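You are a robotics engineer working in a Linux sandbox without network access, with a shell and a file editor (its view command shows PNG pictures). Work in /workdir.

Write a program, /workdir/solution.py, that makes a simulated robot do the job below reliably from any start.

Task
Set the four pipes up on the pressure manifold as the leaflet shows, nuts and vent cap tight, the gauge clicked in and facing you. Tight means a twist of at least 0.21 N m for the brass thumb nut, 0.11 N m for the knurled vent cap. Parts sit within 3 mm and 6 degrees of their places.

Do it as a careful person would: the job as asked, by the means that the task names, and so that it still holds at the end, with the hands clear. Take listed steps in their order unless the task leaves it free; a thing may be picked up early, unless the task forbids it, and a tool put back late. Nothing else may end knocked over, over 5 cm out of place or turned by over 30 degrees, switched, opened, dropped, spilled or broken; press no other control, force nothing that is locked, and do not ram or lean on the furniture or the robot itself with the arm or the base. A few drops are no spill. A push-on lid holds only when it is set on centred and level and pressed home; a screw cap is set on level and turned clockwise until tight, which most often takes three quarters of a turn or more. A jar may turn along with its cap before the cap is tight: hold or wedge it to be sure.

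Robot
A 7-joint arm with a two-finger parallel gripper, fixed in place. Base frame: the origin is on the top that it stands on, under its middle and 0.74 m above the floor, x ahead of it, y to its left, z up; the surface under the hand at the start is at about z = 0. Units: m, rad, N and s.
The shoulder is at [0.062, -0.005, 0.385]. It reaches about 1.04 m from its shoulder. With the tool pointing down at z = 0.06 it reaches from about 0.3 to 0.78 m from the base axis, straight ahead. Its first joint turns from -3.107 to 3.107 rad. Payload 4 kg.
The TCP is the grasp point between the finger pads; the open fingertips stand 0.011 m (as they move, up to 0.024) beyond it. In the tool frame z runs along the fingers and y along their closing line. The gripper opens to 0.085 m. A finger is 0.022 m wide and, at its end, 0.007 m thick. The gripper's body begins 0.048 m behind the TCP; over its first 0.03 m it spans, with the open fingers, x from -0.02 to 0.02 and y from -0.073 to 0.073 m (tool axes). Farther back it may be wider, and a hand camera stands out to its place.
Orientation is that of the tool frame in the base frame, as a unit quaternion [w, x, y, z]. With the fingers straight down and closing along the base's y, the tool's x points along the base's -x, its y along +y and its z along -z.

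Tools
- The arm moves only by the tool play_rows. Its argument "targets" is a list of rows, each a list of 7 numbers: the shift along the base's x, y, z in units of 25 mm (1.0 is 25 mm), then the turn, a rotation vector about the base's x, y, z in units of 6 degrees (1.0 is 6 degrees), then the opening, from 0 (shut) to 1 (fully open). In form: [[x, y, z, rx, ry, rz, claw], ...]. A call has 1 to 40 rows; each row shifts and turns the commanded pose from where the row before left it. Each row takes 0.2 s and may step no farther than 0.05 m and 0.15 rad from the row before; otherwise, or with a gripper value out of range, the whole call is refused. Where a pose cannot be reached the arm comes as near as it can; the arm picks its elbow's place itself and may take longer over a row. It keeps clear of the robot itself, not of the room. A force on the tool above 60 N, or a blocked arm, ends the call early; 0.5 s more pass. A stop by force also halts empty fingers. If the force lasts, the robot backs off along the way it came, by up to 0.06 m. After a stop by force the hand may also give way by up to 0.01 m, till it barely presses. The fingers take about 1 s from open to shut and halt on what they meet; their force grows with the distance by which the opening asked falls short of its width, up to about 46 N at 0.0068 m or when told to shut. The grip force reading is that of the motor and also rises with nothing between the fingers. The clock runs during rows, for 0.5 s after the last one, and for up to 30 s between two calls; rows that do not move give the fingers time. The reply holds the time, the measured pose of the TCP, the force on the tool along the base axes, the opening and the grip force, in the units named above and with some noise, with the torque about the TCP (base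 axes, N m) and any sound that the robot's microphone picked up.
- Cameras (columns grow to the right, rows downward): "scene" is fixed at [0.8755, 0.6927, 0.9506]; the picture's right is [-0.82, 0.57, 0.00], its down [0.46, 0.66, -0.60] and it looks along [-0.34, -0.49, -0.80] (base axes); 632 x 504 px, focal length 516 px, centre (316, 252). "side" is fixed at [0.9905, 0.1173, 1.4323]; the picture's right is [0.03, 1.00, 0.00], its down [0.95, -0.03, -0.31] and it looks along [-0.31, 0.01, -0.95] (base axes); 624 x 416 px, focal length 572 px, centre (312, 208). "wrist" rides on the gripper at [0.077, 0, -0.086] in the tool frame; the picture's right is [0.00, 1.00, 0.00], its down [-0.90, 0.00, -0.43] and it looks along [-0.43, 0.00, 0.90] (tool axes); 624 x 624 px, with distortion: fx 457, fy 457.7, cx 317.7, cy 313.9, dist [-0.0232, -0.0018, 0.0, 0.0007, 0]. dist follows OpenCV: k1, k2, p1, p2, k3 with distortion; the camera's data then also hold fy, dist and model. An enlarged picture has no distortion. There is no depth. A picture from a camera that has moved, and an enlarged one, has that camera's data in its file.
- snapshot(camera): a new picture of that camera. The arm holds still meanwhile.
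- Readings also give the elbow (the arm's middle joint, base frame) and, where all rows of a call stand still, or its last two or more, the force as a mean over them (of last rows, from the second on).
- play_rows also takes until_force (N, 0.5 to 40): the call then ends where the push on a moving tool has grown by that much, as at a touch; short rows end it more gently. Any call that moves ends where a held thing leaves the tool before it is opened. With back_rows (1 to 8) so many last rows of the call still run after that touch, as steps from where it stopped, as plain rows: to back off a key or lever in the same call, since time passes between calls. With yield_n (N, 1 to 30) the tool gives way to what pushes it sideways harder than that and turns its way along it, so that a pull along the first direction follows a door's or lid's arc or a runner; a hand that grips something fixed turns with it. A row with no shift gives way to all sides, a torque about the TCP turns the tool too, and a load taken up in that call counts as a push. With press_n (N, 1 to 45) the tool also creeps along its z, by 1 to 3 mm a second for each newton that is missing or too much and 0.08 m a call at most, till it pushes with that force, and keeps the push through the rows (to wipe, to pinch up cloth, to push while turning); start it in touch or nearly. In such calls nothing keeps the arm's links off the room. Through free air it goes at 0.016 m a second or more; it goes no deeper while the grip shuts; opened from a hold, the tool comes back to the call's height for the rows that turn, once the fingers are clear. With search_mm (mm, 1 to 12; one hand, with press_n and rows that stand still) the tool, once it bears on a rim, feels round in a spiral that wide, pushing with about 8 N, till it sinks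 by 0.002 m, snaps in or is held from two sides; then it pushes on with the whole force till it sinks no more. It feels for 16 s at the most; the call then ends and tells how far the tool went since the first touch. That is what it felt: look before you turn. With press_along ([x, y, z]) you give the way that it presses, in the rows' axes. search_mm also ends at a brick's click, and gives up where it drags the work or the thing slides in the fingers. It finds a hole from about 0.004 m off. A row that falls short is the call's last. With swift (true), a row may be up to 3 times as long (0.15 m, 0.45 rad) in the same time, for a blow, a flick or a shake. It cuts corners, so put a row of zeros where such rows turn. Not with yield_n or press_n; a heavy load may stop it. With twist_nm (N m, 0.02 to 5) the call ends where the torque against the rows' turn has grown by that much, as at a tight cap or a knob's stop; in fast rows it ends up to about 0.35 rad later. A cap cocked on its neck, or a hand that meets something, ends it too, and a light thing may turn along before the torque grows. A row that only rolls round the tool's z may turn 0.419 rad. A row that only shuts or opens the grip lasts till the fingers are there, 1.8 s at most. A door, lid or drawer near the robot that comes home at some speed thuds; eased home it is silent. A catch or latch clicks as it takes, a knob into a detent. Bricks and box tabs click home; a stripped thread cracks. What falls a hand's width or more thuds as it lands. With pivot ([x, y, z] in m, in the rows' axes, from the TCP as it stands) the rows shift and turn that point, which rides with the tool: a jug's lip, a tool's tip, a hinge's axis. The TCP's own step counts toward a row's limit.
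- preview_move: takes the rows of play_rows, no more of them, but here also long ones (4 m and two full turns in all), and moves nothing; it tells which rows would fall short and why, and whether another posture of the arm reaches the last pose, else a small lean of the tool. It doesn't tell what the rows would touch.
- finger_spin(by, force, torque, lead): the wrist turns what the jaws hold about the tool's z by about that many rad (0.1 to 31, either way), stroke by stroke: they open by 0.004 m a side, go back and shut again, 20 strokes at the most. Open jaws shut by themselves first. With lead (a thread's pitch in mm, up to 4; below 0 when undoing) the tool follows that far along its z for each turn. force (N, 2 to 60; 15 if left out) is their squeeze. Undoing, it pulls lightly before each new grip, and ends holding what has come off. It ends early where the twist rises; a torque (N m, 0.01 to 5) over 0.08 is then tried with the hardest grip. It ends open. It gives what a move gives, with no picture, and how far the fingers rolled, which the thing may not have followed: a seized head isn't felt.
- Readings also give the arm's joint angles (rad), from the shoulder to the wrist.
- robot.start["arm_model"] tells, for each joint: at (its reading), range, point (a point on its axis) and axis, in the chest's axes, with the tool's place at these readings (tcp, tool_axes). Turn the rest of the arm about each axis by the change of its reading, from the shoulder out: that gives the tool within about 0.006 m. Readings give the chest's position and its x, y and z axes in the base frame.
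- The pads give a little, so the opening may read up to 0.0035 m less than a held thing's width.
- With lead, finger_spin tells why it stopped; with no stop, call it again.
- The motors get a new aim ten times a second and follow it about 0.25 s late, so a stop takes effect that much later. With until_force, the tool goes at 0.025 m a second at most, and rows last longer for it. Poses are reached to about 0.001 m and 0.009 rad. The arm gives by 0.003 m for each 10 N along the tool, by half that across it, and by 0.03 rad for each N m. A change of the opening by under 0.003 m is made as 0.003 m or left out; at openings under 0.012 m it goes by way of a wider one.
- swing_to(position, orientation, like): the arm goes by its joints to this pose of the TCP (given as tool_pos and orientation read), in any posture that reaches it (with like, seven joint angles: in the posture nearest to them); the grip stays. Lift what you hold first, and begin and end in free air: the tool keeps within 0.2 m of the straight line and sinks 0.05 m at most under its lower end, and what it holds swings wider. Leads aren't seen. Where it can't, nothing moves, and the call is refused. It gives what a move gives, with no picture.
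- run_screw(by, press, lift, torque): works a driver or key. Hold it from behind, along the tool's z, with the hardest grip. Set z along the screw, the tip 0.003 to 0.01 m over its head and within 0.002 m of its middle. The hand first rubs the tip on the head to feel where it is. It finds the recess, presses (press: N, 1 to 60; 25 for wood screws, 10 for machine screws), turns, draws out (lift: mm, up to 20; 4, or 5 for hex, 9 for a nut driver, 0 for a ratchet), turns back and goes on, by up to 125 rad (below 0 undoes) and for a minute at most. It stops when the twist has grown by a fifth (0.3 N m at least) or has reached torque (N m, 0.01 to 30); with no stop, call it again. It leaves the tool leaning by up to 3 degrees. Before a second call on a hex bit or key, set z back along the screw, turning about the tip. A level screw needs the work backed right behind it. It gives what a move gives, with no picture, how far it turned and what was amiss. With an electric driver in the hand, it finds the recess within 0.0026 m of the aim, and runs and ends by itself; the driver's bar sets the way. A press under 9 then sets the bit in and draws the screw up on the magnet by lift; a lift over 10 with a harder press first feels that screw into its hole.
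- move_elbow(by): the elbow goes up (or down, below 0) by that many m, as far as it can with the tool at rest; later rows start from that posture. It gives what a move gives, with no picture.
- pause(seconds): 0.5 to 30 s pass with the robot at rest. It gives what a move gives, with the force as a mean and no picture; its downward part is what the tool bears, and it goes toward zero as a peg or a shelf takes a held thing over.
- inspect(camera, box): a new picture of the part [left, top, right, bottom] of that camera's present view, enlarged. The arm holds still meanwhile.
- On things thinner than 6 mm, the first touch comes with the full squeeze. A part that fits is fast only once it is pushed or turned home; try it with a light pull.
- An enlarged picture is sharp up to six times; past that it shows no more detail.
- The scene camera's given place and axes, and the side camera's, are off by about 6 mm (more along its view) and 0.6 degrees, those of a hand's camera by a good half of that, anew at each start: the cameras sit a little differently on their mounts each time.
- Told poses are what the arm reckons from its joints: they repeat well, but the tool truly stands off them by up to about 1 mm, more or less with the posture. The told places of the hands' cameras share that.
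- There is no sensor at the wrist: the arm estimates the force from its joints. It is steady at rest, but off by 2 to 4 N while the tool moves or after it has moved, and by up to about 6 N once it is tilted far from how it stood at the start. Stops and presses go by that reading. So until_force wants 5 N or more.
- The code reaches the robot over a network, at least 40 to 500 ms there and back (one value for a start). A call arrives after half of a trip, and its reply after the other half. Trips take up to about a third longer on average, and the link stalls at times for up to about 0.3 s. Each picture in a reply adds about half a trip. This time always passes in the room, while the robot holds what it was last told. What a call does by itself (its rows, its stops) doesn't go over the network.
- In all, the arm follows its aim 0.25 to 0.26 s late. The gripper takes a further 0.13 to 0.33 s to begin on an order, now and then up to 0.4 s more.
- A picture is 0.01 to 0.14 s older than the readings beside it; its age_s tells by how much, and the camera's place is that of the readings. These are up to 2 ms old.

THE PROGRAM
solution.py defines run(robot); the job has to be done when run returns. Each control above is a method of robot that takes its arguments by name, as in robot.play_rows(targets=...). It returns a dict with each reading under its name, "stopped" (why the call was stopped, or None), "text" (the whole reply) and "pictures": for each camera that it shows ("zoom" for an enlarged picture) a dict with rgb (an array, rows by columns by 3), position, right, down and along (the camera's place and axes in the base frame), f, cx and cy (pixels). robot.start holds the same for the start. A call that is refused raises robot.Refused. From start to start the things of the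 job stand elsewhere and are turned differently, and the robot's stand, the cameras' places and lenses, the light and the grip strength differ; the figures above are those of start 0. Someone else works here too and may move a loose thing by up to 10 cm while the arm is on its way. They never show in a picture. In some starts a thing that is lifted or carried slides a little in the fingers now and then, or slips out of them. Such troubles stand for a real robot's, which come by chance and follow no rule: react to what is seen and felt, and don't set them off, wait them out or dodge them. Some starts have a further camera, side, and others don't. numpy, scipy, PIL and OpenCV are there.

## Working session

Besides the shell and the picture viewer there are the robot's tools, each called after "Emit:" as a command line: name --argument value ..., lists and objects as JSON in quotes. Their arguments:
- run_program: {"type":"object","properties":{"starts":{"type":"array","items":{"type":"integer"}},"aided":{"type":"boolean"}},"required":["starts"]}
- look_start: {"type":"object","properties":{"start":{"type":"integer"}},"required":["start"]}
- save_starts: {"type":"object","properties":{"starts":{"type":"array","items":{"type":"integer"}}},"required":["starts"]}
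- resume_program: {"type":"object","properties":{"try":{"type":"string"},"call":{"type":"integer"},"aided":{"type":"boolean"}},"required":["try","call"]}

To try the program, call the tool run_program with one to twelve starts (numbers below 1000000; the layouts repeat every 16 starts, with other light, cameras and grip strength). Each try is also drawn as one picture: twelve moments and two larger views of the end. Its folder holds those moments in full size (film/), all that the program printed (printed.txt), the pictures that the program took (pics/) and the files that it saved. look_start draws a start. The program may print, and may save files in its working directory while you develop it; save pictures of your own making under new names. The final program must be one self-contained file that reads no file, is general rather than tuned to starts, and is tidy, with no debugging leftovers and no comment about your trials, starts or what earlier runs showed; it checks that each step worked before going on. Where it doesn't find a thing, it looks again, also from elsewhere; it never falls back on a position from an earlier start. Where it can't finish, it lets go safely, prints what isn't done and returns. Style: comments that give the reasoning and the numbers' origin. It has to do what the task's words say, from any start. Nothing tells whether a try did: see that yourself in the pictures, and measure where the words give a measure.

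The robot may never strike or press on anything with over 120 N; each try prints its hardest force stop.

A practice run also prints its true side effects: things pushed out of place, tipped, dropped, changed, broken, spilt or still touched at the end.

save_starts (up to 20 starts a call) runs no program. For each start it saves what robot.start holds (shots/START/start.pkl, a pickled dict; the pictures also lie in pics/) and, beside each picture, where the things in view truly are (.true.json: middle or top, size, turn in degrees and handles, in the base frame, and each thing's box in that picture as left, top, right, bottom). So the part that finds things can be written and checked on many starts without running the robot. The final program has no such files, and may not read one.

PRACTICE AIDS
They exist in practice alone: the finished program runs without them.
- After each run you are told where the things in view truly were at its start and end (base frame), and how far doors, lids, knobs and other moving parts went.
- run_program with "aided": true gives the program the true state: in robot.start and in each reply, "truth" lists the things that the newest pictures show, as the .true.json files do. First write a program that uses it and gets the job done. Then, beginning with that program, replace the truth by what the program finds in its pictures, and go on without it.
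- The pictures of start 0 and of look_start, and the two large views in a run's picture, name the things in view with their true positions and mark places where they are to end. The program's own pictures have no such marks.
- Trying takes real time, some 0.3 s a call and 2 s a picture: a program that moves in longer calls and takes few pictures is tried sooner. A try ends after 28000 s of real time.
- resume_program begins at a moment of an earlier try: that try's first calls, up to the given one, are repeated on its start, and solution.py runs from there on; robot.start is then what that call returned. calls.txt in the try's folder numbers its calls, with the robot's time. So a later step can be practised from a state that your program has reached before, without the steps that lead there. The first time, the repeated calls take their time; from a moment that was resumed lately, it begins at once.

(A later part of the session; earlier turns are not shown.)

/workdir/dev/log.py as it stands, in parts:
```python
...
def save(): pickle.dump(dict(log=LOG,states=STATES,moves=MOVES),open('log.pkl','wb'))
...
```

Emit:
run_program --starts '[112,114,115,116,117,118,119,120,121,123,125,126]'

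```text
start 112: the program ran to its end; ended at 2633 s after 1233 calls; force stops 0; side effects: none; picture: runs/057_start112/film.png
truly, at the start (base frame, m): pressure manifold middle [0.507, 0.239, 0.077], turned 90.0 degrees; flat gasket middle [0.605, 0.015, 0.022], turned 90.0 degrees; blue test pipe middle [0.41, -0.096, 0.053], turned 16.0 degrees; brass stopper middle [0.647, -0.236, 0.02], turned 160.0 degrees; flat gasket middle [0.535, 0.015, 0.022], turned 90.0 degrees; green test pipe middle [0.429, -0.226, 0.045], turned 55.0 degrees; brass stopper middle [0.535, -0.06, 0.028], turned 90.0 degrees; flat gasket middle [0.465, 0.015, 0.022], turned 90.0 degrees; black test pipe middle [0.514, -0.256, 0.045], turned 76.0 degrees; brass stopper middle [0.473, -0.11, 0.028], turned 39.0 degrees; flat gasket middle [0.395, 0.015, 0.022], turned 90.0 degrees; yellow test pipe middle [0.289, -0.096, 0.015], turned 92.0 degrees; brass stopper middle [0.616, 0.118, 0.02], turned -135.0 degrees; clamp yoke middle [0.527, 0.493, 0.025], turned -178.0 degrees; brass thumb nut middle [0.534, 0.412, 0.008], turned -18.0 degrees; brass thumb nut middle [0.53, 0.545, 0.016], turned -176.0 degrees
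truly, at the end (base frame, m): pressure manifold middle [0.507, 0.239, 0.077], turned 90.0 degrees; flat gasket middle [0.483, 0.165, 0.023], turned 105.0 degrees; blue test pipe middle [0.483, 0.165, 0.07], turned 103.0 degrees; brass stopper middle [0.483, 0.165, 0.122], turned -121.0 degrees; flat gasket middle [0.483, 0.314, 0.023], turned -87.0 degrees; green test pipe middle [0.483, 0.214, 0.07], turned 160.0 degrees; brass stopper middle [0.484, 0.314, 0.122], turned -179.0 degrees; flat gasket middle [0.483, 0.265, 0.023], turned -84.0 degrees; black test pipe middle [0.483, 0.264, 0.07], turned 174.0 degrees; brass stopper middle [0.483, 0.264, 0.122], turned 134.0 degrees; flat gasket middle [0.483, 0.214, 0.023], turned 98.0 degrees; yellow test pipe middle [0.483, 0.314, 0.07], turned -46.0 degrees; brass stopper middle [0.483, 0.215, 0.122], turned -65.0 degrees; clamp yoke middle [0.483, 0.24, 0.134], turned -90.0 degrees; brass thumb nut middle [0.483, 0.121, 0.147], turned -171.0 degrees; brass thumb nut middle [0.484, 0.357, 0.147], turned 144.0 degrees
The manifold is set up.

start 114: the program ran to its end; ended at 2035 s after 1191 calls; force stops 0; side effects: none; picture: runs/057_start114/film.png
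truly, at the start (base frame, m): pressure manifold middle [0.523, 0.17, 0.077], turned 135.0 degrees; flat gasket middle [0.771, 0.085, 0.022], turned 135.0 degrees; blue test pipe middle [0.848, 0.053, 0.053], turned -16.0 degrees; brass stopper middle [0.722, 0.203, 0.02], turned 117.0 degrees; flat gasket middle [0.721, 0.036, 0.022], turned 135.0 degrees; green test pipe middle [0.947, -0.126, 0.045], turned 154.0 degrees; brass stopper middle [0.774, -0.017, 0.028], turned 135.0 degrees; flat gasket middle [0.672, -0.014, 0.022], turned 135.0 degrees; black test pipe middle [0.646, 0.265, 0.045], turned -41.0 degrees; brass stopper middle [0.747, -0.081, 0.028], turned 48.0 degrees; flat gasket middle [0.622, -0.063, 0.022], turned 135.0 degrees; yellow test pipe middle [0.752, -0.254, 0.045], turned 140.0 degrees; brass stopper middle [0.85, -0.226, 0.02], turned -167.0 degrees; clamp yoke middle [0.347, 0.359, 0.025], turned -135.0 degrees; brass thumb nut middle [0.514, 0.324, 0.008], turned -20.0 degrees; brass thumb nut middle [0.297, 0.446, 0.017], turned -171.0 degrees
truly, at the end (base frame, m): pressure manifold middle [0.523, 0.17, 0.077], turned 135.0 degrees; flat gasket middle [0.525, 0.135, 0.023], turned 133.0 degrees; blue test pipe middle [0.559, 0.1, 0.07], turned -60.0 degrees; brass stopper middle [0.56, 0.101, 0.122], turned 81.0 degrees; flat gasket middle [0.453, 0.206, 0.023], turned 167.0 degrees; green test pipe middle [0.524, 0.135, 0.07], turned 48.0 degrees; brass stopper middle [0.489, 0.171, 0.122], turned 78.0 degrees; flat gasket middle [0.489, 0.17, 0.023], turned -118.0 degrees; black test pipe middle [0.489, 0.17, 0.07], turned -90.0 degrees; brass stopper middle [0.453, 0.206, 0.122], turned 20.0 degrees; flat gasket middle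 [0.559, 0.1, 0.023], turned 67.0 degrees; yellow test pipe middle [0.453, 0.206, 0.07], turned -67.0 degrees; brass stopper middle [0.525, 0.135, 0.122], turned 164.0 degrees; clamp yoke middle [0.507, 0.153, 0.134], turned 135.0 degrees; brass thumb nut middle [0.59, 0.07, 0.147], turned -131.0 degrees; brass thumb nut middle [0.423, 0.236, 0.147], turned 178.0 degrees
gasket on port 1: the gasket is no longer where it was; trying again.
The manifold is set up.

start 115: the program ran to its end; ended at 2428 s after 1344 calls; force stops 0; side effects: none; picture: runs/057_start115/film.png
truly, at the start (base frame, m): pressure manifold middle [0.53, 0.113, 0.077], turned 137.0 degrees; flat gasket middle [0.771, 0.014, 0.022], turned 135.0 degrees; blue test pipe middle [0.958, -0.115, 0.045], turned -52.0 degrees; brass stopper middle [0.695, -0.356, 0.02], turned -4.0 degrees; flat gasket middle [0.721, -0.035, 0.022], turned 135.0 degrees; green test pipe middle [0.932, -0.169, 0.045], turned -9.0 degrees; brass stopper middle [0.774, -0.088, 0.028], turned 135.0 degrees; flat gasket middle [0.672, -0.085, 0.022], turned 135.0 degrees; black test pipe middle [0.721, 0.089, 0.045], turned -149.0 degrees; brass stopper middle [0.725, -0.138, 0.028], turned 135.0 degrees; flat gasket middle [0.622, -0.134, 0.022], turned 135.0 degrees; yellow test pipe middle [0.797, -0.343, 0.045], turned -37.0 degrees; brass stopper middle [0.623, 0.151, 0.02], turned 46.0 degrees; clamp yoke middle [0.358, 0.288, 0.025], turned -133.0 degrees; brass thumb nut middle [0.375, 0.482, 0.012], turned 68.0 degrees; brass thumb nut middle [0.3, 0.398, 0.016], turned 175.0 degrees
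truly, at the end (base frame, m): pressure manifold middle [0.529, 0.113, 0.077], turned 137.0 degrees; flat gasket middle [0.532, 0.078, 0.023], turned 155.0 degrees; blue test pipe middle [0.568, 0.045, 0.07], turned -129.0 degrees; brass stopper middle [0.569, 0.045, 0.122], turned -17.0 degrees; flat gasket middle [0.495, 0.112, 0.023], turned 179.0 degrees; green test pipe middle [0.531, 0.078, 0.07], turned -78.0 degrees; brass stopper middle [0.495, 0.112, 0.122], turned -153.0 degrees; flat gasket middle [0.458, 0.147, 0.023], turned -119.0 degrees; black test pipe middle [0.495, 0.113, 0.07], turned -175.0 degrees; brass stopper middle [0.459, 0.147, 0.122], turned 113.0 degrees; flat gasket middle [0.567, 0.044, 0.023], turned 123.0 degrees; yellow test pipe middle [0.458, 0.147, 0.07], turned 116.0 degrees; brass stopper middle [0.532, 0.079, 0.122], turned -27.0 degrees; clamp yoke middle [0.513, 0.095, 0.134], turned 137.0 degrees; brass thumb nut middle [0.599, 0.015, 0.147], turned -12.0 degrees; brass thumb nut middle [0.427, 0.176, 0.147], turned 82.0 degrees
stopper on port 3: the arm stopped: stopped in row 5: the held thing left the tool; the commanded pose is now the measured one; trying again.
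yoke: the arm stopped: stopped in row 5: the held thing left the tool; the commanded pose is now the measured one; trying again.
The manifold is set up.

start 116: the program ran to its end; ended at 2063 s after 1254 calls; force stops 0; side effects: none; picture: runs/057_start116/film.png
truly, at the start (base frame, m): pressure manifold middle [0.525, 0.227, 0.077], turned 87.0 degrees; flat gasket middle [0.605, -0.035, 0.022], turned 90.0 degrees; blue test pipe middle [0.359, -0.212, 0.053], turned 87.0 degrees; brass stopper middle [0.653, 0.18, 0.02], turned -59.0 degrees; flat gasket middle [0.535, -0.035, 0.022], turned 90.0 degrees; green test pipe middle [0.57, 0.042, 0.045], turned 158.0 degrees; brass stopper middle [0.516, -0.095, 0.028], turned -117.0 degrees; flat gasket middle [0.465, -0.035, 0.022], turned 90.0 degrees; black test pipe middle [0.56, -0.288, 0.045], turned -92.0 degrees; brass stopper middle [0.453, -0.158, 0.028], turned 109.0 degrees; flat gasket middle [0.395, -0.035, 0.022], turned 90.0 degrees; yellow test pipe middle [0.304, -0.23, 0.045], turned -174.0 degrees; brass stopper middle [0.41, -0.273, 0.016], turned -26.0 degrees; clamp yoke middle [0.5, 0.445, 0.025], turned -180.0 degrees; brass thumb nut middle [0.335, 0.534, 0.008], turned -131.0 degrees; brass thumb nut middle [0.54, 0.497, 0.016], turned -71.0 degrees
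truly, at the end (base frame, m): pressure manifold middle [0.525, 0.227, 0.077], turned 87.0 degrees; flat gasket middle [0.498, 0.153, 0.023], turned 100.0 degrees; blue test pipe middle [0.498, 0.154, 0.07], turned 102.0 degrees; brass stopper middle [0.5, 0.203, 0.122], turned -2.0 degrees; flat gasket middle [0.505, 0.303, 0.023], turned -122.0 degrees; green test pipe middle [0.5, 0.203, 0.07], turned -143.0 degrees; brass stopper middle [0.503, 0.253, 0.122], turned -63.0 degrees; flat gasket middle [0.502, 0.253, 0.023], turned -83.0 degrees; black test pipe middle [0.502, 0.253, 0.07], turned 8.0 degrees; brass stopper middle [0.504, 0.304, 0.122], turned -149.0 degrees; flat gasket middle [0.5, 0.203, 0.023], turned 118.0 degrees; yellow test pipe middle [0.504, 0.303, 0.07], turned -68.0 degrees; brass stopper middle [0.499, 0.153, 0.122], turned -12.0 degrees; clamp yoke middle [0.502, 0.228, 0.134], turned -93.0 degrees; brass thumb nut middle [0.496, 0.11, 0.147], turned 165.0 degrees; brass thumb nut middle [0.507, 0.346, 0.147], turned -112.0 degrees
The manifold is set up.

start 117: the program ran to its end; ended at 2626 s after 1282 calls; force stops 0; side effects: none; picture: runs/057_start117/film.png
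truly, at the start (base frame, m): pressure manifold middle [0.518, 0.199, 0.077], turned 131.0 degrees; flat gasket middle [0.771, 0.085, 0.022], turned 135.0 degrees; blue test pipe middle [0.63, 0.249, 0.045], turned -146.0 degrees; brass stopper middle [0.919, -0.17, 0.02], turned -35.0 degrees; flat gasket middle [0.721, 0.036, 0.022], turned 135.0 degrees; green test pipe middle [0.95, -0.118, 0.045], turned 58.0 degrees; brass stopper middle [0.774, -0.017, 0.028], turned 135.0 degrees; flat gasket middle [0.672, -0.014, 0.022], turned 135.0 degrees; black test pipe middle [0.68, -0.257, 0.015], turned 135.0 degrees; brass stopper middle [0.724, -0.096, 0.028], turned 173.0 degrees; flat gasket middle [0.622, -0.063, 0.022], turned 135.0 degrees; yellow test pipe middle [0.817, -0.239, 0.045], turned -116.0 degrees; brass stopper middle [0.636, -0.206, 0.02], turned -40.0 degrees; clamp yoke middle [0.339, 0.359, 0.025], turned -139.0 degrees; brass thumb nut middle [0.39, 0.19, 0.008], turned 40.0 degrees; brass thumb nut middle [0.307, 0.456, 0.016], turned 131.0 degrees
truly, at the end (base frame, m): pressure manifold middle [0.518, 0.198, 0.077], turned 131.0 degrees; flat gasket middle [0.549, 0.126, 0.023], turned 145.0 degrees; blue test pipe middle [0.549, 0.127, 0.07], turned 168.0 degrees; brass stopper middle [0.55, 0.127, 0.122], turned -83.0 degrees; flat gasket middle [0.45, 0.239, 0.023], turned -171.0 degrees; green test pipe middle [0.516, 0.164, 0.07], turned 97.0 degrees; brass stopper middle [0.45, 0.239, 0.122], turned 104.0 degrees; flat gasket middle [0.483, 0.202, 0.023], turned -83.0 degrees; black test pipe middle [0.483, 0.202, 0.07], turned 162.0 degrees; brass stopper middle [0.483, 0.202, 0.122], turned 144.0 degrees; flat gasket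 middle [0.516, 0.164, 0.023], turned 87.0 degrees; yellow test pipe middle [0.45, 0.239, 0.07], turned 32.0 degrees; brass stopper middle [0.516, 0.164, 0.122], turned -53.0 degrees; clamp yoke middle [0.5, 0.183, 0.134], turned 131.0 degrees; brass thumb nut middle [0.577, 0.094, 0.147], turned 34.0 degrees; brass thumb nut middle [0.422, 0.271, 0.147], turned 109.0 degrees
The manifold is set up.

start 118: the program ran to its end; ended at 2405 s after 1370 calls; force stops 0; side effects: none; picture: runs/057_start118/film.png
truly, at the start (base frame, m): pressure manifold middle [0.484, 0.042, 0.077], turned 131.0 degrees; flat gasket middle [0.709, -0.054, 0.022], turned 136.0 degrees; blue test pipe middle [0.568, -0.338, 0.045], turned 21.0 degrees; brass stopper middle [0.763, -0.105, 0.028], turned 136.0 degrees; flat gasket middle [0.661, -0.104, 0.022], turned 136.0 degrees; green test pipe middle [0.623, -0.436, 0.045], turned 152.0 degrees; brass stopper middle [0.715, -0.156, 0.028], turned 136.0 degrees; flat gasket middle [0.612, -0.155, 0.022], turned 136.0 degrees; black test pipe middle [0.634, -0.314, 0.053], turned 36.0 degrees; brass stopper middle [0.672, -0.195, 0.028], turned -76.0 degrees; flat gasket middle [0.564, -0.206, 0.022], turned 136.0 degrees; yellow test pipe middle [0.622, 0.054, 0.045], turned -128.0 degrees; brass stopper middle [0.902, -0.223, 0.02], turned -102.0 degrees; clamp yoke middle [0.286, 0.228, 0.025], turned -133.0 degrees; brass thumb nut middle [0.459, 0.234, 0.008], turned 112.0 degrees; brass thumb nut middle [0.243, 0.322, 0.016], turned 137.0 degrees
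truly, at the end (base frame, m): pressure manifold middle [0.484, 0.042, 0.077], turned 131.0 degrees; flat gasket middle [0.483, 0.007, 0.023], turned 138.0 degrees; blue test pipe middle [0.516, -0.03, 0.07], turned -62.0 degrees; brass stopper middle [0.483, 0.007, 0.122], turned 101.0 degrees; flat gasket middle [0.45, 0.045, 0.023], turned -169.0 degrees; green test pipe middle [0.483, 0.008, 0.07], turned 113.0 degrees; brass stopper middle [0.45, 0.045, 0.122], turned 79.0 degrees; flat gasket middle [0.417, 0.083, 0.023], turned -125.0 degrees; black test pipe middle [0.45, 0.045, 0.07], turned 34.0 degrees; brass stopper middle [0.417, 0.083, 0.122], turned -97.0 degrees; flat gasket middle [0.516, -0.03, 0.023], turned 45.0 degrees; yellow test pipe middle [0.417, 0.083, 0.07], turned -158.0 degrees; brass stopper middle [0.517, -0.029, 0.122], turned -170.0 degrees; clamp yoke middle [0.467, 0.027, 0.134], turned 131.0 degrees; brass thumb nut middle [0.544, -0.062, 0.147], turned -24.0 degrees; brass thumb nut middle [0.388, 0.115, 0.147], turned 97.0 degrees
blue pipe on port 1: the arm stopped: stopped in row 9: the held thing left the tool; the commanded pose is now the measured one; trying again.
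gauge: the arm doesn't reach; trying again.
gauge: the gauge needs a new grip; trying again.
The manifold is set up.

start 119: the program ran to its end; ended at 2418 s after 1280 calls; force stops 0; side effects: none; picture: runs/057_start119/film.png
truly, at the start (base frame, m): pressure manifold middle [0.49, 0.05, 0.077], turned 90.0 degrees; flat gasket middle [0.605, -0.185, 0.022], turned 90.0 degrees; blue test pipe middle [0.674, -0.368, 0.045], turned -54.0 degrees; brass stopper middle [0.5, -0.406, 0.019], turned 178.0 degrees; flat gasket middle [0.535, -0.185, 0.022], turned 90.0 degrees; green test pipe middle [0.509, -0.12, 0.045], turned -107.0 degrees; brass stopper middle [0.535, -0.26, 0.028], turned 90.0 degrees; flat gasket middle [0.465, -0.185, 0.022], turned 90.0 degrees; black test pipe middle [0.642, 0.084, 0.045], turned 120.0 degrees; brass stopper middle [0.463, -0.276, 0.028], turned 169.0 degrees; flat gasket middle [0.395, -0.185, 0.022], turned 90.0 degrees; yellow test pipe middle [0.619, -0.069, 0.045], turned -89.0 degrees; brass stopper middle [0.445, -0.449, 0.02], turned -108.0 degrees; clamp yoke middle [0.528, 0.301, 0.025], turned -176.0 degrees; brass thumb nut middle [0.633, 0.369, 0.016], turned -137.0 degrees; brass thumb nut middle [0.521, 0.364, 0.016], turned -117.0 degrees
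truly, at the end (base frame, m): pressure manifold middle [0.49, 0.05, 0.077], turned 90.0 degrees; flat gasket middle [0.466, -0.025, 0.023], turned 70.0 degrees; blue test pipe middle [0.466, -0.025, 0.07], turned -113.0 degrees; brass stopper middle [0.466, 0.124, 0.122], turned -98.0 degrees; flat gasket middle [0.466, 0.125, 0.023], turned 179.0 degrees; green test pipe middle [0.466, 0.025, 0.07], turned -19.0 degrees; brass stopper middle [0.466, -0.025, 0.122], turned 63.0 degrees; flat gasket middle [0.466, 0.074, 0.023], turned 52.0 degrees; black test pipe middle [0.466, 0.075, 0.07], turned -176.0 degrees; brass stopper middle [0.466, 0.025, 0.122], turned -76.0 degrees; flat gasket middle [0.466, 0.025, 0.023], turned 105.0 degrees; yellow test pipe middle [0.466, 0.124, 0.07], turned -8.0 degrees; brass stopper middle [0.467, 0.075, 0.122], turned 60.0 degrees; clamp yoke middle [0.467, 0.05, 0.134], turned -90.0 degrees; brass thumb nut middle [0.466, -0.068, 0.147], turned 65.0 degrees; brass thumb nut middle [0.466, 0.168, 0.147], turned 165.0 degrees
The manifold is set up.

start 120: the program ran to its end; ended at 2212 s after 1166 calls; force stops 0; side effects: none; picture: runs/057_start120/film.png
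truly, at the start (base frame, m): pressure manifold middle [0.505, 0.278, 0.077], turned 88.0 degrees; flat gasket middle [0.605, 0.015, 0.022], turned 90.0 degrees; blue test pipe middle [0.671, -0.011, 0.045], turned 144.0 degrees; brass stopper middle [0.423, -0.267, 0.02], turned -73.0 degrees; flat gasket middle [0.535, 0.015, 0.022], turned 90.0 degrees; green test pipe middle [0.423, -0.156, 0.053], turned -126.0 degrees; brass stopper middle [0.535, -0.06, 0.028], turned 90.0 degrees; flat gasket middle [0.465, 0.015, 0.022], turned 90.0 degrees; black test pipe middle [0.608, -0.168, 0.053], turned -148.0 degrees; brass stopper middle [0.467, -0.095, 0.028], turned 32.0 degrees; flat gasket middle [0.395, 0.015, 0.022], turned 90.0 degrees; yellow test pipe middle [0.678, -0.116, 0.045], turned 27.0 degrees; brass stopper middle [0.552, 0.097, 0.02], turned 91.0 degrees; clamp yoke middle [0.501, 0.494, 0.025], turned -179.0 degrees; brass thumb nut middle [0.66, 0.258, 0.008], turned 56.0 degrees; brass thumb nut middle [0.539, 0.59, 0.016], turned 91.0 degrees
truly, at the end (base frame, m): pressure manifold middle [0.505, 0.278, 0.077], turned 88.0 degrees; flat gasket middle [0.484, 0.354, 0.023], turned -84.0 degrees; blue test pipe middle [0.478, 0.204, 0.07], turned -156.0 degrees; brass stopper middle [0.48, 0.255, 0.122], turned 42.0 degrees; flat gasket middle [0.481, 0.304, 0.023], turned -161.0 degrees; green test pipe middle [0.48, 0.255, 0.07], turned -37.0 degrees; brass stopper middle [0.485, 0.355, 0.122], turned 176.0 degrees; flat gasket middle [0.48, 0.255, 0.023], turned 128.0 degrees; black test pipe middle [0.482, 0.304, 0.07], turned -59.0 degrees; brass stopper middle [0.482, 0.304, 0.122], turned 109.0 degrees; flat gasket middle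 [0.478, 0.205, 0.023], turned 108.0 degrees; yellow test pipe middle [0.484, 0.354, 0.07], turned 106.0 degrees; brass stopper middle [0.479, 0.205, 0.122], turned 79.0 degrees; clamp yoke middle [0.481, 0.279, 0.134], turned -93.0 degrees; brass thumb nut middle [0.476, 0.161, 0.147], turned -39.0 degrees; brass thumb nut middle [0.485, 0.397, 0.147], turned 81.0 degrees
The manifold is set up.

start 121: the program ran to its end; ended at 2161 s after 1250 calls; force stops 0; side effects: none; picture: runs/057_start121/film.png
truly, at the start (base frame, m): pressure manifold middle [0.511, -0.025, 0.077], turned 96.0 degrees; flat gasket middle [0.605, -0.285, 0.022], turned 90.0 degrees; blue test pipe middle [0.641, -0.396, 0.053], turned -123.0 degrees; brass stopper middle [0.629, -0.143, 0.02], turned 18.0 degrees; flat gasket middle [0.535, -0.285, 0.022], turned 90.0 degrees; green test pipe middle [0.481, -0.53, 0.045], turned -34.0 degrees; brass stopper middle [0.524, -0.368, 0.028], turned -32.0 degrees; flat gasket middle [0.465, -0.285, 0.022], turned 90.0 degrees; black test pipe middle [0.679, -0.3, 0.045], turned -176.0 degrees; brass stopper middle [0.454, -0.366, 0.028], turned 58.0 degrees; flat gasket middle [0.395, -0.285, 0.022], turned 90.0 degrees; yellow test pipe middle [0.355, -0.543, 0.045], turned 180.0 degrees; brass stopper middle [0.304, -0.392, 0.02], turned 136.0 degrees; clamp yoke middle [0.495, 0.199, 0.025], turned 178.0 degrees; brass thumb nut middle [0.492, 0.36, 0.016], turned -60.0 degrees; brass thumb nut middle [0.53, 0.255, 0.016], turned 51.0 degrees
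truly, at the end (base frame, m): pressure manifold middle [0.511, -0.024, 0.077], turned 96.0 degrees; flat gasket middle [0.485, -0.003, 0.023], turned -78.0 degrees; blue test pipe middle [0.496, -0.102, 0.07], turned -180.0 degrees; brass stopper middle [0.49, -0.051, 0.122], turned -37.0 degrees; flat gasket middle [0.478, 0.048, 0.023], turned -126.0 degrees; green test pipe middle [0.49, -0.052, 0.07], turned -47.0 degrees; brass stopper middle [0.484, -0.002, 0.122], turned -63.0 degrees; flat gasket middle [0.49, -0.052, 0.023], turned 73.0 degrees; black test pipe middle [0.484, -0.003, 0.07], turned 136.0 degrees; brass stopper middle [0.479, 0.048, 0.122], turned 29.0 degrees; flat gasket middle [0.495, -0.102, 0.023], turned 106.0 degrees; yellow test pipe middle [0.478, 0.047, 0.07], turned -41.0 degrees; brass stopper middle [0.496, -0.101, 0.122], turned 141.0 degrees; clamp yoke middle [0.487, -0.027, 0.134], turned 96.0 degrees; brass thumb nut middle [0.5, -0.144, 0.147], turned 145.0 degrees; brass thumb nut middle [0.474, 0.09, 0.147], turned 7.0 degrees
stopper on port 4: the arm stopped: stopped in row 5: the held thing left the tool; the commanded pose is now the measured one; trying again.
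The manifold is set up.

start 123: the program ran to its end; ended at 2556 s after 1193 calls; force stops 0; side effects: none; picture: runs/057_start123/film.png
truly, at the start (base frame, m): pressure manifold middle [0.49, 0.15, 0.077], turned 90.0 degrees; flat gasket middle [0.605, -0.085, 0.022], turned 90.0 degrees; blue test pipe middle [0.311, -0.238, 0.045], turned -115.0 degrees; brass stopper middle [0.627, 0.123, 0.02], turned 165.0 degrees; flat gasket middle [0.535, -0.085, 0.022], turned 90.0 degrees; green test pipe middle [0.348, -0.329, 0.045], turned -6.0 degrees; brass stopper middle [0.535, -0.16, 0.028], turned 90.0 degrees; flat gasket middle [0.465, -0.085, 0.022], turned 90.0 degrees; black test pipe middle [0.601, 0.054, 0.045], turned 73.0 degrees; brass stopper middle [0.465, -0.16, 0.028], turned 90.0 degrees; flat gasket middle [0.395, -0.085, 0.022], turned 90.0 degrees; yellow test pipe middle [0.495, -0.321, 0.015], turned 27.0 degrees; brass stopper middle [0.455, -0.382, 0.02], turned 101.0 degrees; clamp yoke middle [0.493, 0.376, 0.025], turned 172.0 degrees; brass thumb nut middle [0.562, 0.526, 0.016], turned -29.0 degrees; brass thumb nut middle [0.545, 0.464, 0.016], turned 82.0 degrees
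truly, at the end (base frame, m): pressure manifold middle [0.49, 0.15, 0.077], turned 90.0 degrees; flat gasket middle [0.466, 0.075, 0.023], turned 82.0 degrees; blue test pipe middle [0.466, 0.074, 0.07], turned -16.0 degrees; brass stopper middle [0.466, 0.125, 0.122], turned -129.0 degrees; flat gasket middle [0.466, 0.175, 0.023], turned -83.0 degrees; green test pipe middle [0.467, 0.125, 0.07], turned 112.0 degrees; brass stopper middle [0.467, 0.225, 0.122], turned -178.0 degrees; flat gasket middle [0.466, 0.225, 0.023], turned -155.0 degrees; black test pipe middle [0.466, 0.175, 0.07], turned 140.0 degrees; brass stopper middle [0.466, 0.175, 0.122], turned -169.0 degrees; flat gasket middle [0.466, 0.125, 0.023], turned 154.0 degrees; yellow test pipe middle [0.467, 0.225, 0.07], turned 1.0 degrees; brass stopper middle [0.467, 0.074, 0.122], turned -156.0 degrees; clamp yoke middle [0.466, 0.149, 0.134], turned -90.0 degrees; brass thumb nut middle [0.466, 0.268, 0.147], turned -76.0 degrees; brass thumb nut middle [0.466, 0.032, 0.147], turned -60.0 degrees
The manifold is set up.

start 125: the program ran to its end; ended at 2530 s after 1457 calls; force stops 0; side effects: none; picture: runs/057_start125/film.png
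truly, at the start (base frame, m): pressure manifold middle [0.506, 0.133, 0.077], turned 92.0 degrees; flat gasket middle [0.605, -0.135, 0.022], turned 90.0 degrees; blue test pipe middle [0.39, -0.219, 0.053], turned -114.0 degrees; brass stopper middle [0.635, -0.185, 0.028], turned 93.0 degrees; flat gasket middle [0.535, -0.135, 0.022], turned 90.0 degrees; green test pipe middle [0.517, -0.407, 0.045], turned -76.0 degrees; brass stopper middle [0.535, -0.21, 0.028], turned 90.0 degrees; flat gasket middle [0.465, -0.135, 0.022], turned 90.0 degrees; black test pipe middle [0.637, 0.084, 0.045], turned -109.0 degrees; brass stopper middle [0.503, -0.265, 0.028], turned 96.0 degrees; flat gasket middle [0.395, -0.135, 0.022], turned 90.0 degrees; yellow test pipe middle [0.353, -0.378, 0.045], turned -140.0 degrees; brass stopper middle [0.598, -0.041, 0.02], turned 97.0 degrees; clamp yoke middle [0.5, 0.345, 0.025], turned 180.0 degrees; brass thumb nut middle [0.48, 0.522, 0.013], turned 6.0 degrees; brass thumb nut middle [0.535, 0.404, 0.016], turned -49.0 degrees
truly, at the end (base frame, m): pressure manifold middle [0.506, 0.133, 0.077], turned 92.0 degrees; flat gasket middle [0.479, 0.207, 0.023], turned -39.0 degrees; blue test pipe middle [0.485, 0.058, 0.07], turned 13.0 degrees; brass stopper middle [0.483, 0.108, 0.122], turned -165.0 degrees; flat gasket middle [0.481, 0.157, 0.023], turned 146.0 degrees; green test pipe middle [0.483, 0.107, 0.07], turned 35.0 degrees; brass stopper middle [0.479, 0.207, 0.122], turned -169.0 degrees; flat gasket middle [0.483, 0.107, 0.023], turned 129.0 degrees; black test pipe middle [0.481, 0.157, 0.07], turned -42.0 degrees; brass stopper middle [0.481, 0.157, 0.122], turned -99.0 degrees; flat gasket middle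 [0.485, 0.057, 0.023], turned -52.0 degrees; yellow test pipe middle [0.479, 0.207, 0.07], turned -18.0 degrees; brass stopper middle [0.485, 0.058, 0.122], turned 162.0 degrees; clamp yoke middle [0.482, 0.132, 0.134], turned -88.0 degrees; brass thumb nut middle [0.477, 0.25, 0.147], turned 47.0 degrees; brass thumb nut middle [0.486, 0.014, 0.147], turned 145.0 degrees
blue pipe on port 1: the arm stopped: stopped in row 6: the held thing left the tool; the commanded pose is now the measured one; trying again.
blue pipe on port 1: the arm stopped: stopped in row 12: the held thing left the tool; the commanded pose is now the measured one; trying again.
yellow pipe on port 4: the arm stopped: stopped in row 15: the held thing left the tool; the commanded pose is now the measured one; trying again.
The manifold is set up.

start 126: the program ran to its end; ended at 2466 s after 1205 calls; force stops 0; side effects: none; picture: runs/057_start126/film.png
truly, at the start (base frame, m): pressure manifold middle [0.543, -0.219, 0.077], turned -139.0 degrees; flat gasket middle [0.438, -0.417, 0.022], turned 45.0 degrees; blue test pipe middle [0.121, -0.304, 0.045], turned -179.0 degrees; brass stopper middle [0.215, -0.566, 0.02], turned -73.0 degrees; flat gasket middle [0.389, -0.368, 0.022], turned 45.0 degrees; green test pipe middle [0.239, -0.335, 0.053], turned 156.0 degrees; brass stopper middle [0.322, -0.445, 0.028], turned -108.0 degrees; flat gasket middle [0.339, -0.318, 0.022], turned 45.0 degrees; black test pipe middle [0.095, -0.417, 0.045], turned 147.0 degrees; brass stopper middle [0.286, -0.371, 0.028], turned 45.0 degrees; flat gasket middle [0.29, -0.269, 0.022], turned 45.0 degrees; yellow test pipe middle [0.159, -0.519, 0.045], turned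 146.0 degrees; brass stopper middle [0.37, -0.578, 0.02], turned -170.0 degrees; clamp yoke middle [0.68, -0.05, 0.025], turned 136.0 degrees; brass thumb nut middle [0.864, 0.025, 0.011], turned 144.0 degrees; brass thumb nut middle [0.734, -0.021, 0.016], turned 69.0 degrees
truly, at the end (base frame, m): pressure manifold middle [0.543, -0.219, 0.077], turned -139.0 degrees; flat gasket middle [0.615, -0.187, 0.023], turned -127.0 degrees; blue test pipe middle [0.615, -0.187, 0.07], turned 152.0 degrees; brass stopper middle [0.616, -0.187, 0.122], turned 12.0 degrees; flat gasket middle [0.578, -0.22, 0.023], turned 171.0 degrees; green test pipe middle [0.578, -0.22, 0.07], turned -123.0 degrees; brass stopper middle [0.503, -0.286, 0.122], turned -36.0 degrees; flat gasket middle [0.503, -0.286, 0.023], turned -30.0 degrees; black test pipe middle [0.54, -0.253, 0.07], turned -103.0 degrees; brass stopper middle [0.54, -0.253, 0.122], turned 131.0 degrees; flat gasket middle [0.54, -0.254, 0.023], turned -30.0 degrees; yellow test pipe middle [0.503, -0.285, 0.07], turned -113.0 degrees; brass stopper middle [0.578, -0.221, 0.122], turned -80.0 degrees; clamp yoke middle [0.559, -0.237, 0.134], turned -139.0 degrees; brass thumb nut middle [0.648, -0.159, 0.147], turned 84.0 degrees; brass thumb nut middle [0.47, -0.314, 0.147], turned 33.0 degrees
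The manifold is set up.
```

```bash
cd /workdir; md5sum solution.py dbg/solution_final.py runs/057_start112/solution.py; ls runs/057_start112/film; ls runs/057_start112/pics | tail -8; python - <<'E'
import glob
from PIL import Image,ImageDraw
S=[112,114,115,116,117,118,119,120,121,123,125,126]
for name,ks in (('end_a',S[:6]),('end_b',S[6:])):
    W=Image.new('RGB',(4*400,3*400))
    for i,s in enumerate(ks):
        fs=sorted(glob.glob(f'runs/057_start{s}/pics/*_zoom.png'),key=lambda f:int(f.split('/')[-1].split('_')[0]))[-2:]
        for j,f in enumerate(fs):
            im=Image.open(f).convert('RGB'); w,h=im.size; im=im.crop((w*.13,h*.1,w*.87,h*.84)).resize((400,400),Image.LANCZOS)
            ImageDraw.Draw(im).text((4,4),f'{s} {f.split("/")[-1]}',fill=(255,0,255)); W.paste(im,(((2*i+j)%4)*400,((2*i+j)//4)*400))
    W.save(f'dbg/{name}.png')
E
```

```text
c26db181edb2fd7ec9c3d65963d6eadf  solution.py
c26db181edb2fd7ec9c3d65963d6eadf  dbg/solution_final.py
c26db181edb2fd7ec9c3d65963d6eadf  runs/057_start112/solution.py
00_0s.png
01_50s.png
02_131s.png
03_245s.png
04_381s.png
05_583s.png
06_894s.png
07_1103s.png
08_1375s.png
09_1693s.png
10_2320s.png
11_2633s.png
992_zoom.json
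992_zoom.png
993_zoom.json
993_zoom.png
996_zoom.json
996_zoom.png
997_zoom.json
997_zoom.png
```

View /workdir/dbg/end_a.png

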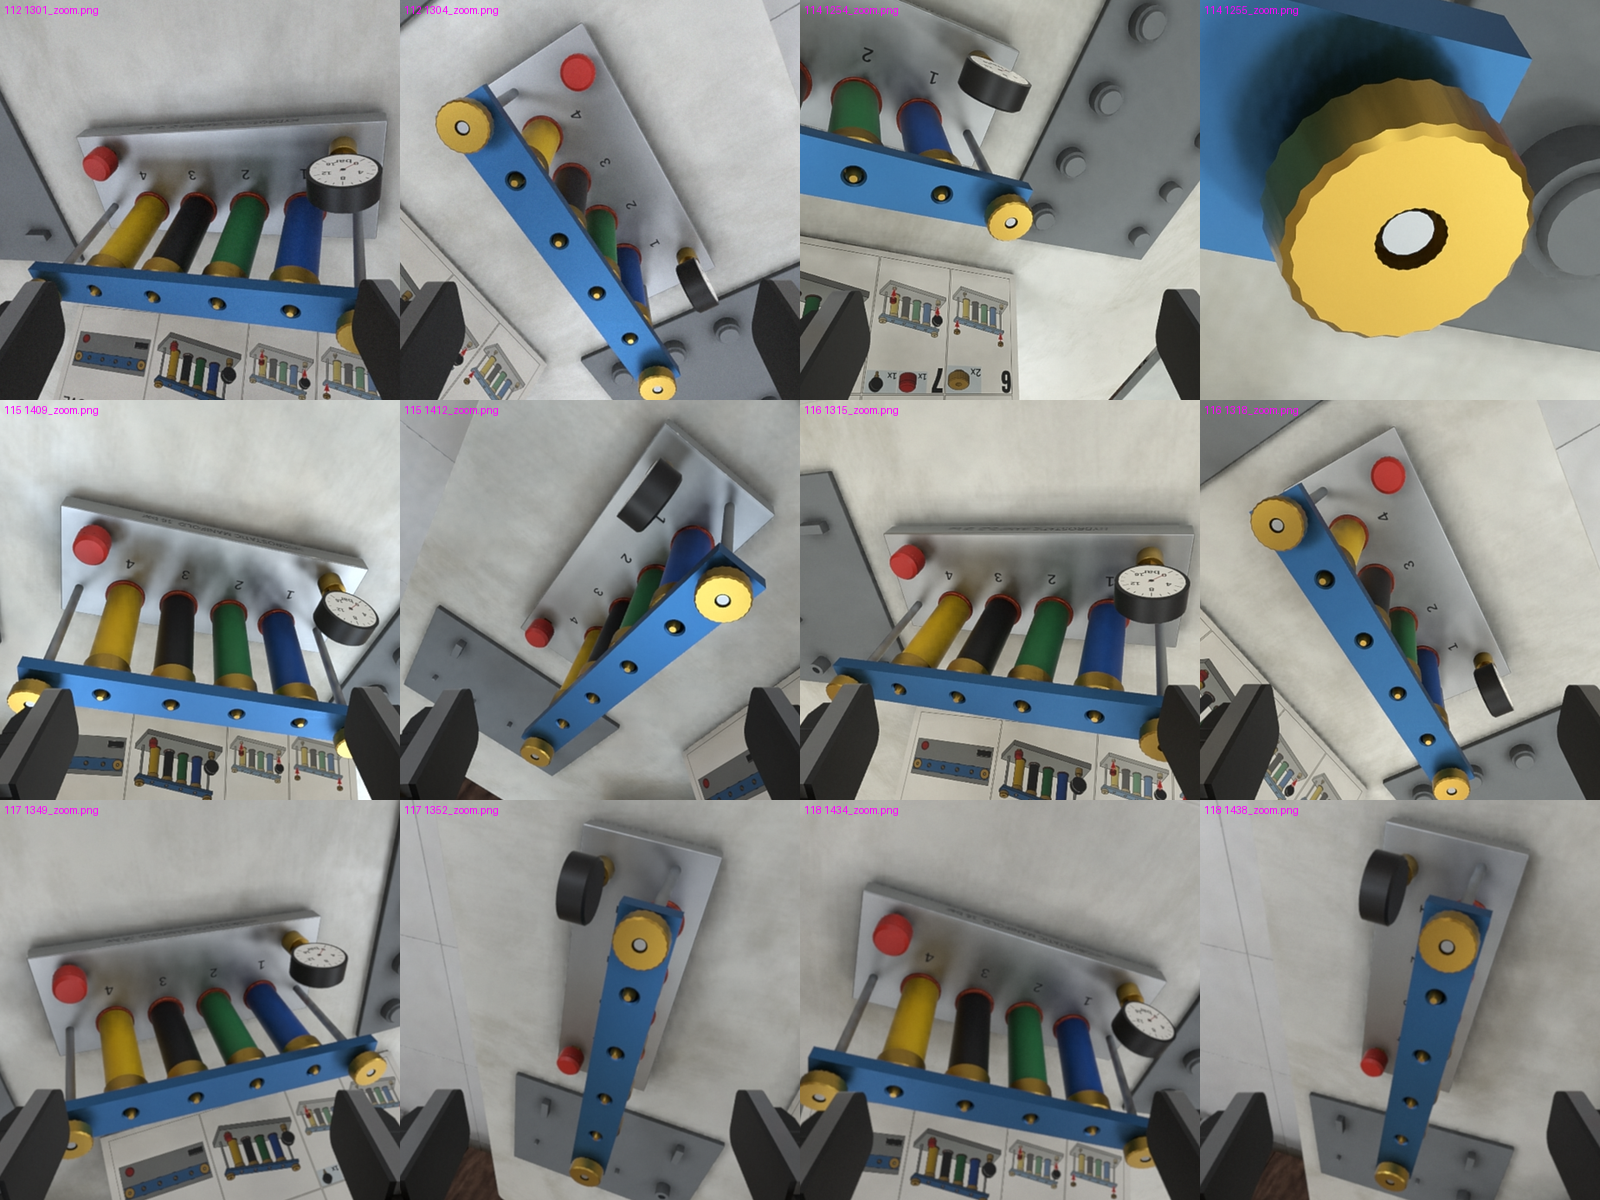

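View /workdir/dbg/end_b.png

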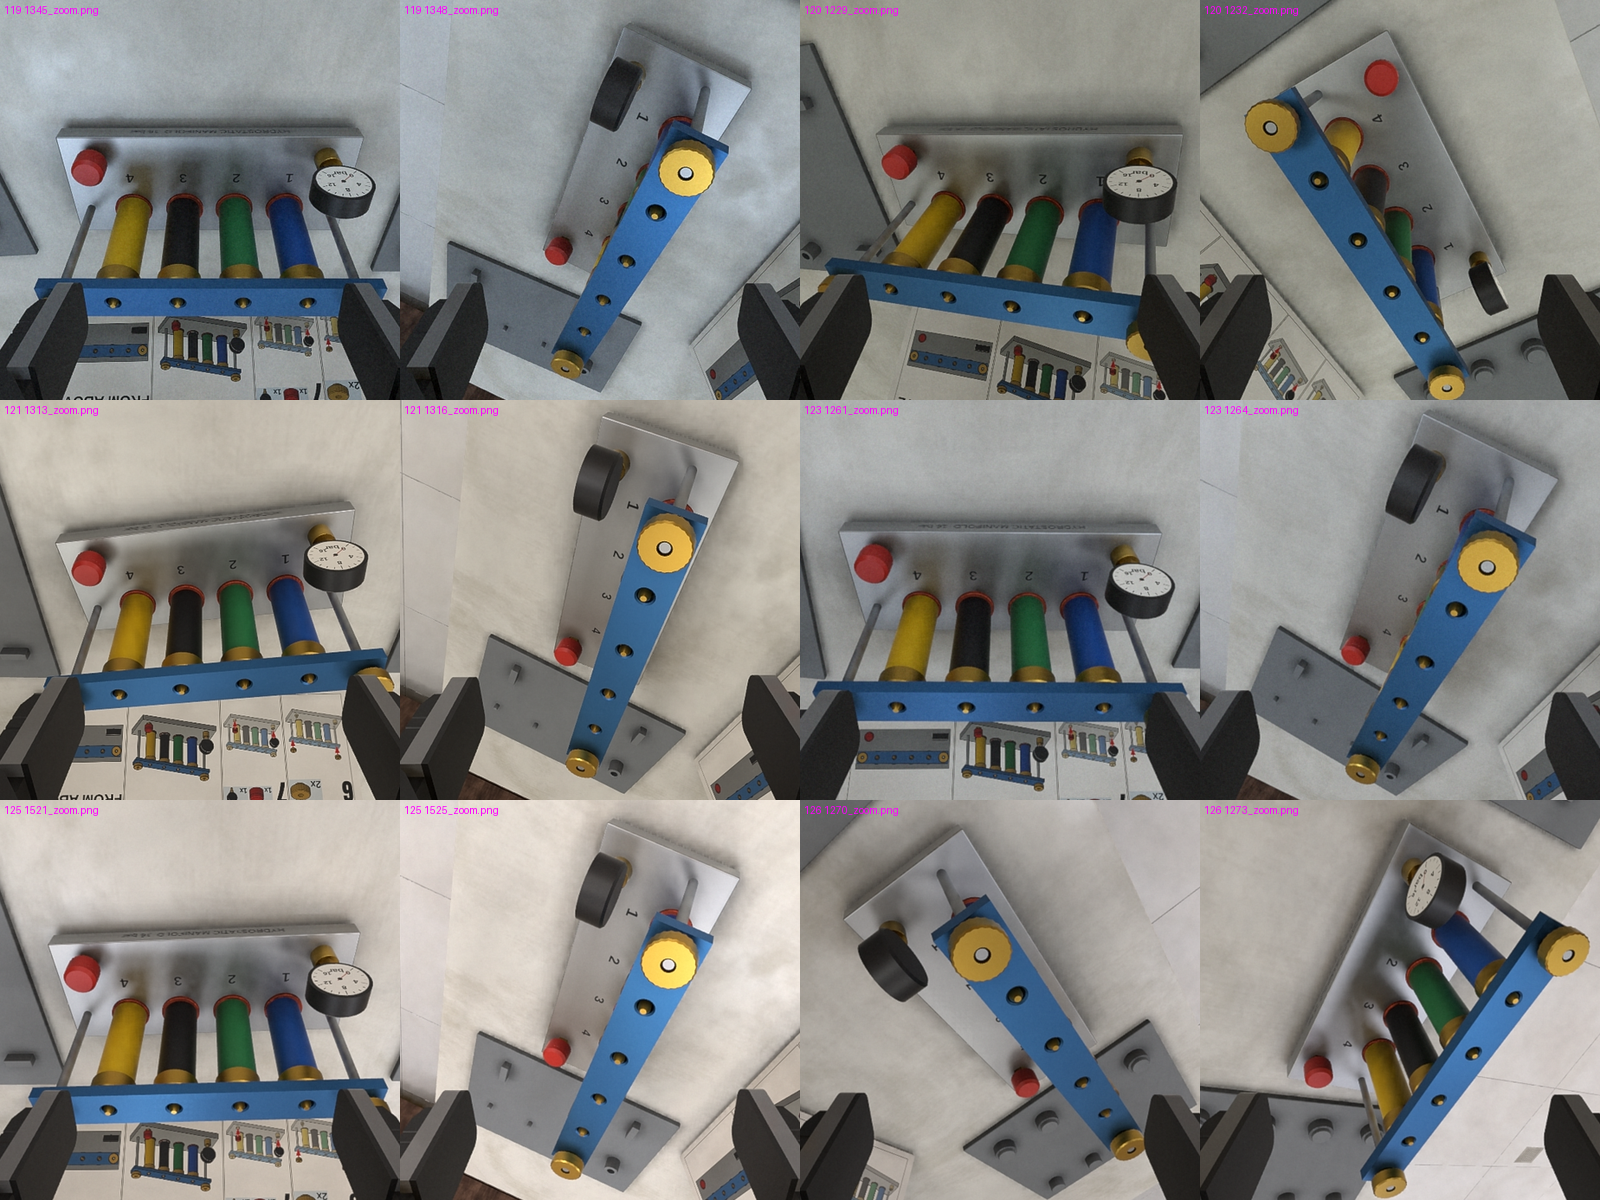

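```bash
cd /workdir && md5sum solution.py dbg/solution_final.py && python3 -m py_compile solution.py && ls runs/057_start114 && tail -n 15 runs/057_start114/printed.txt
```

```text
c26db181edb2fd7ec9c3d65963d6eadf  solution.py
c26db181edb2fd7ec9c3d65963d6eadf  dbg/solution_final.py
calls.txt
film
film.png
pics
printed.txt
solution.py
gasket on port 1: the gasket is no longer where it was; trying again.
The manifold is set up.
```

View /workdir/runs/057_start114/film.png

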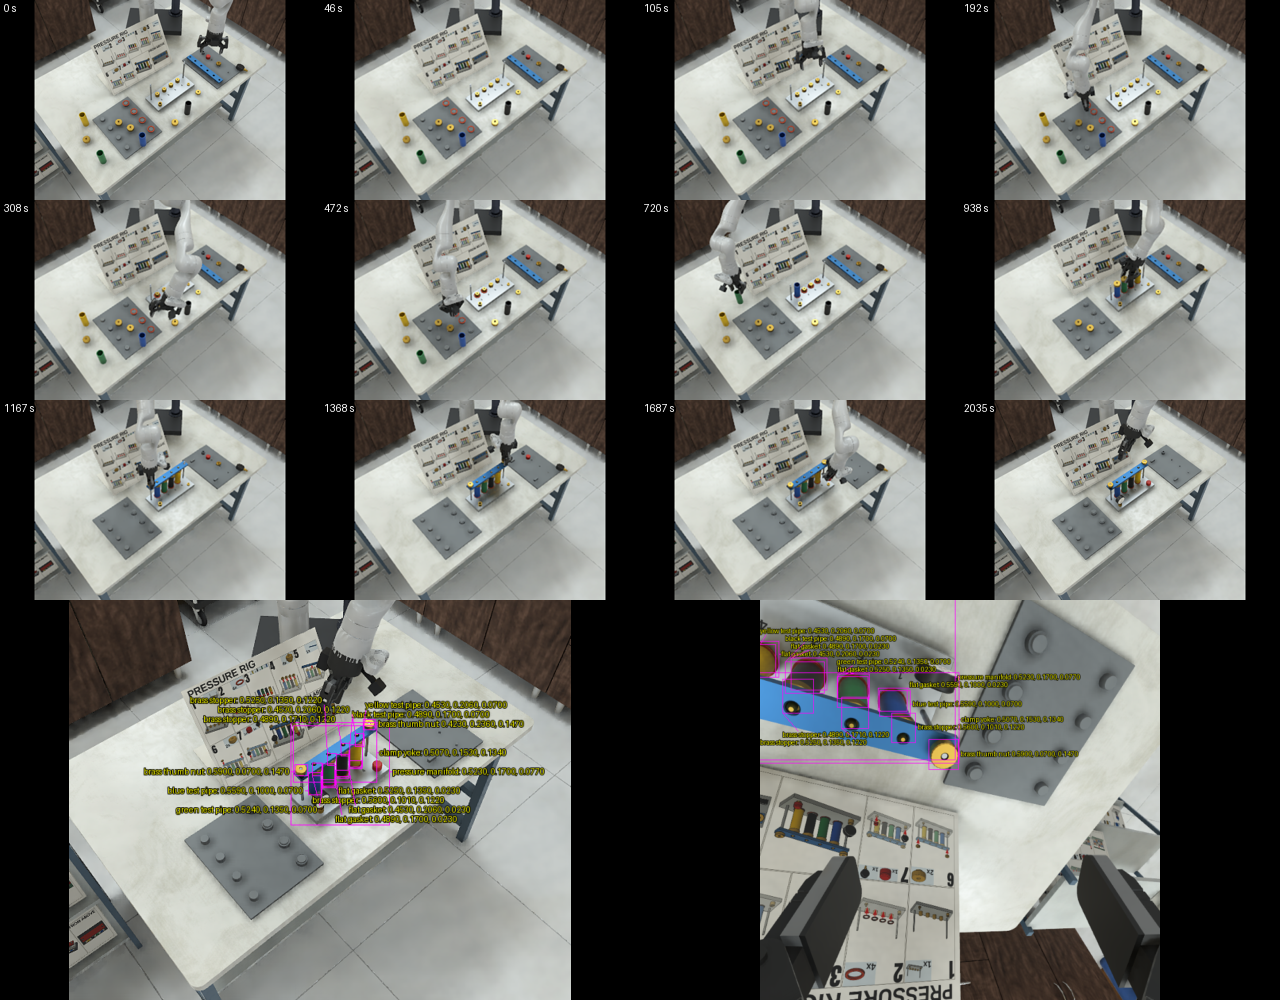

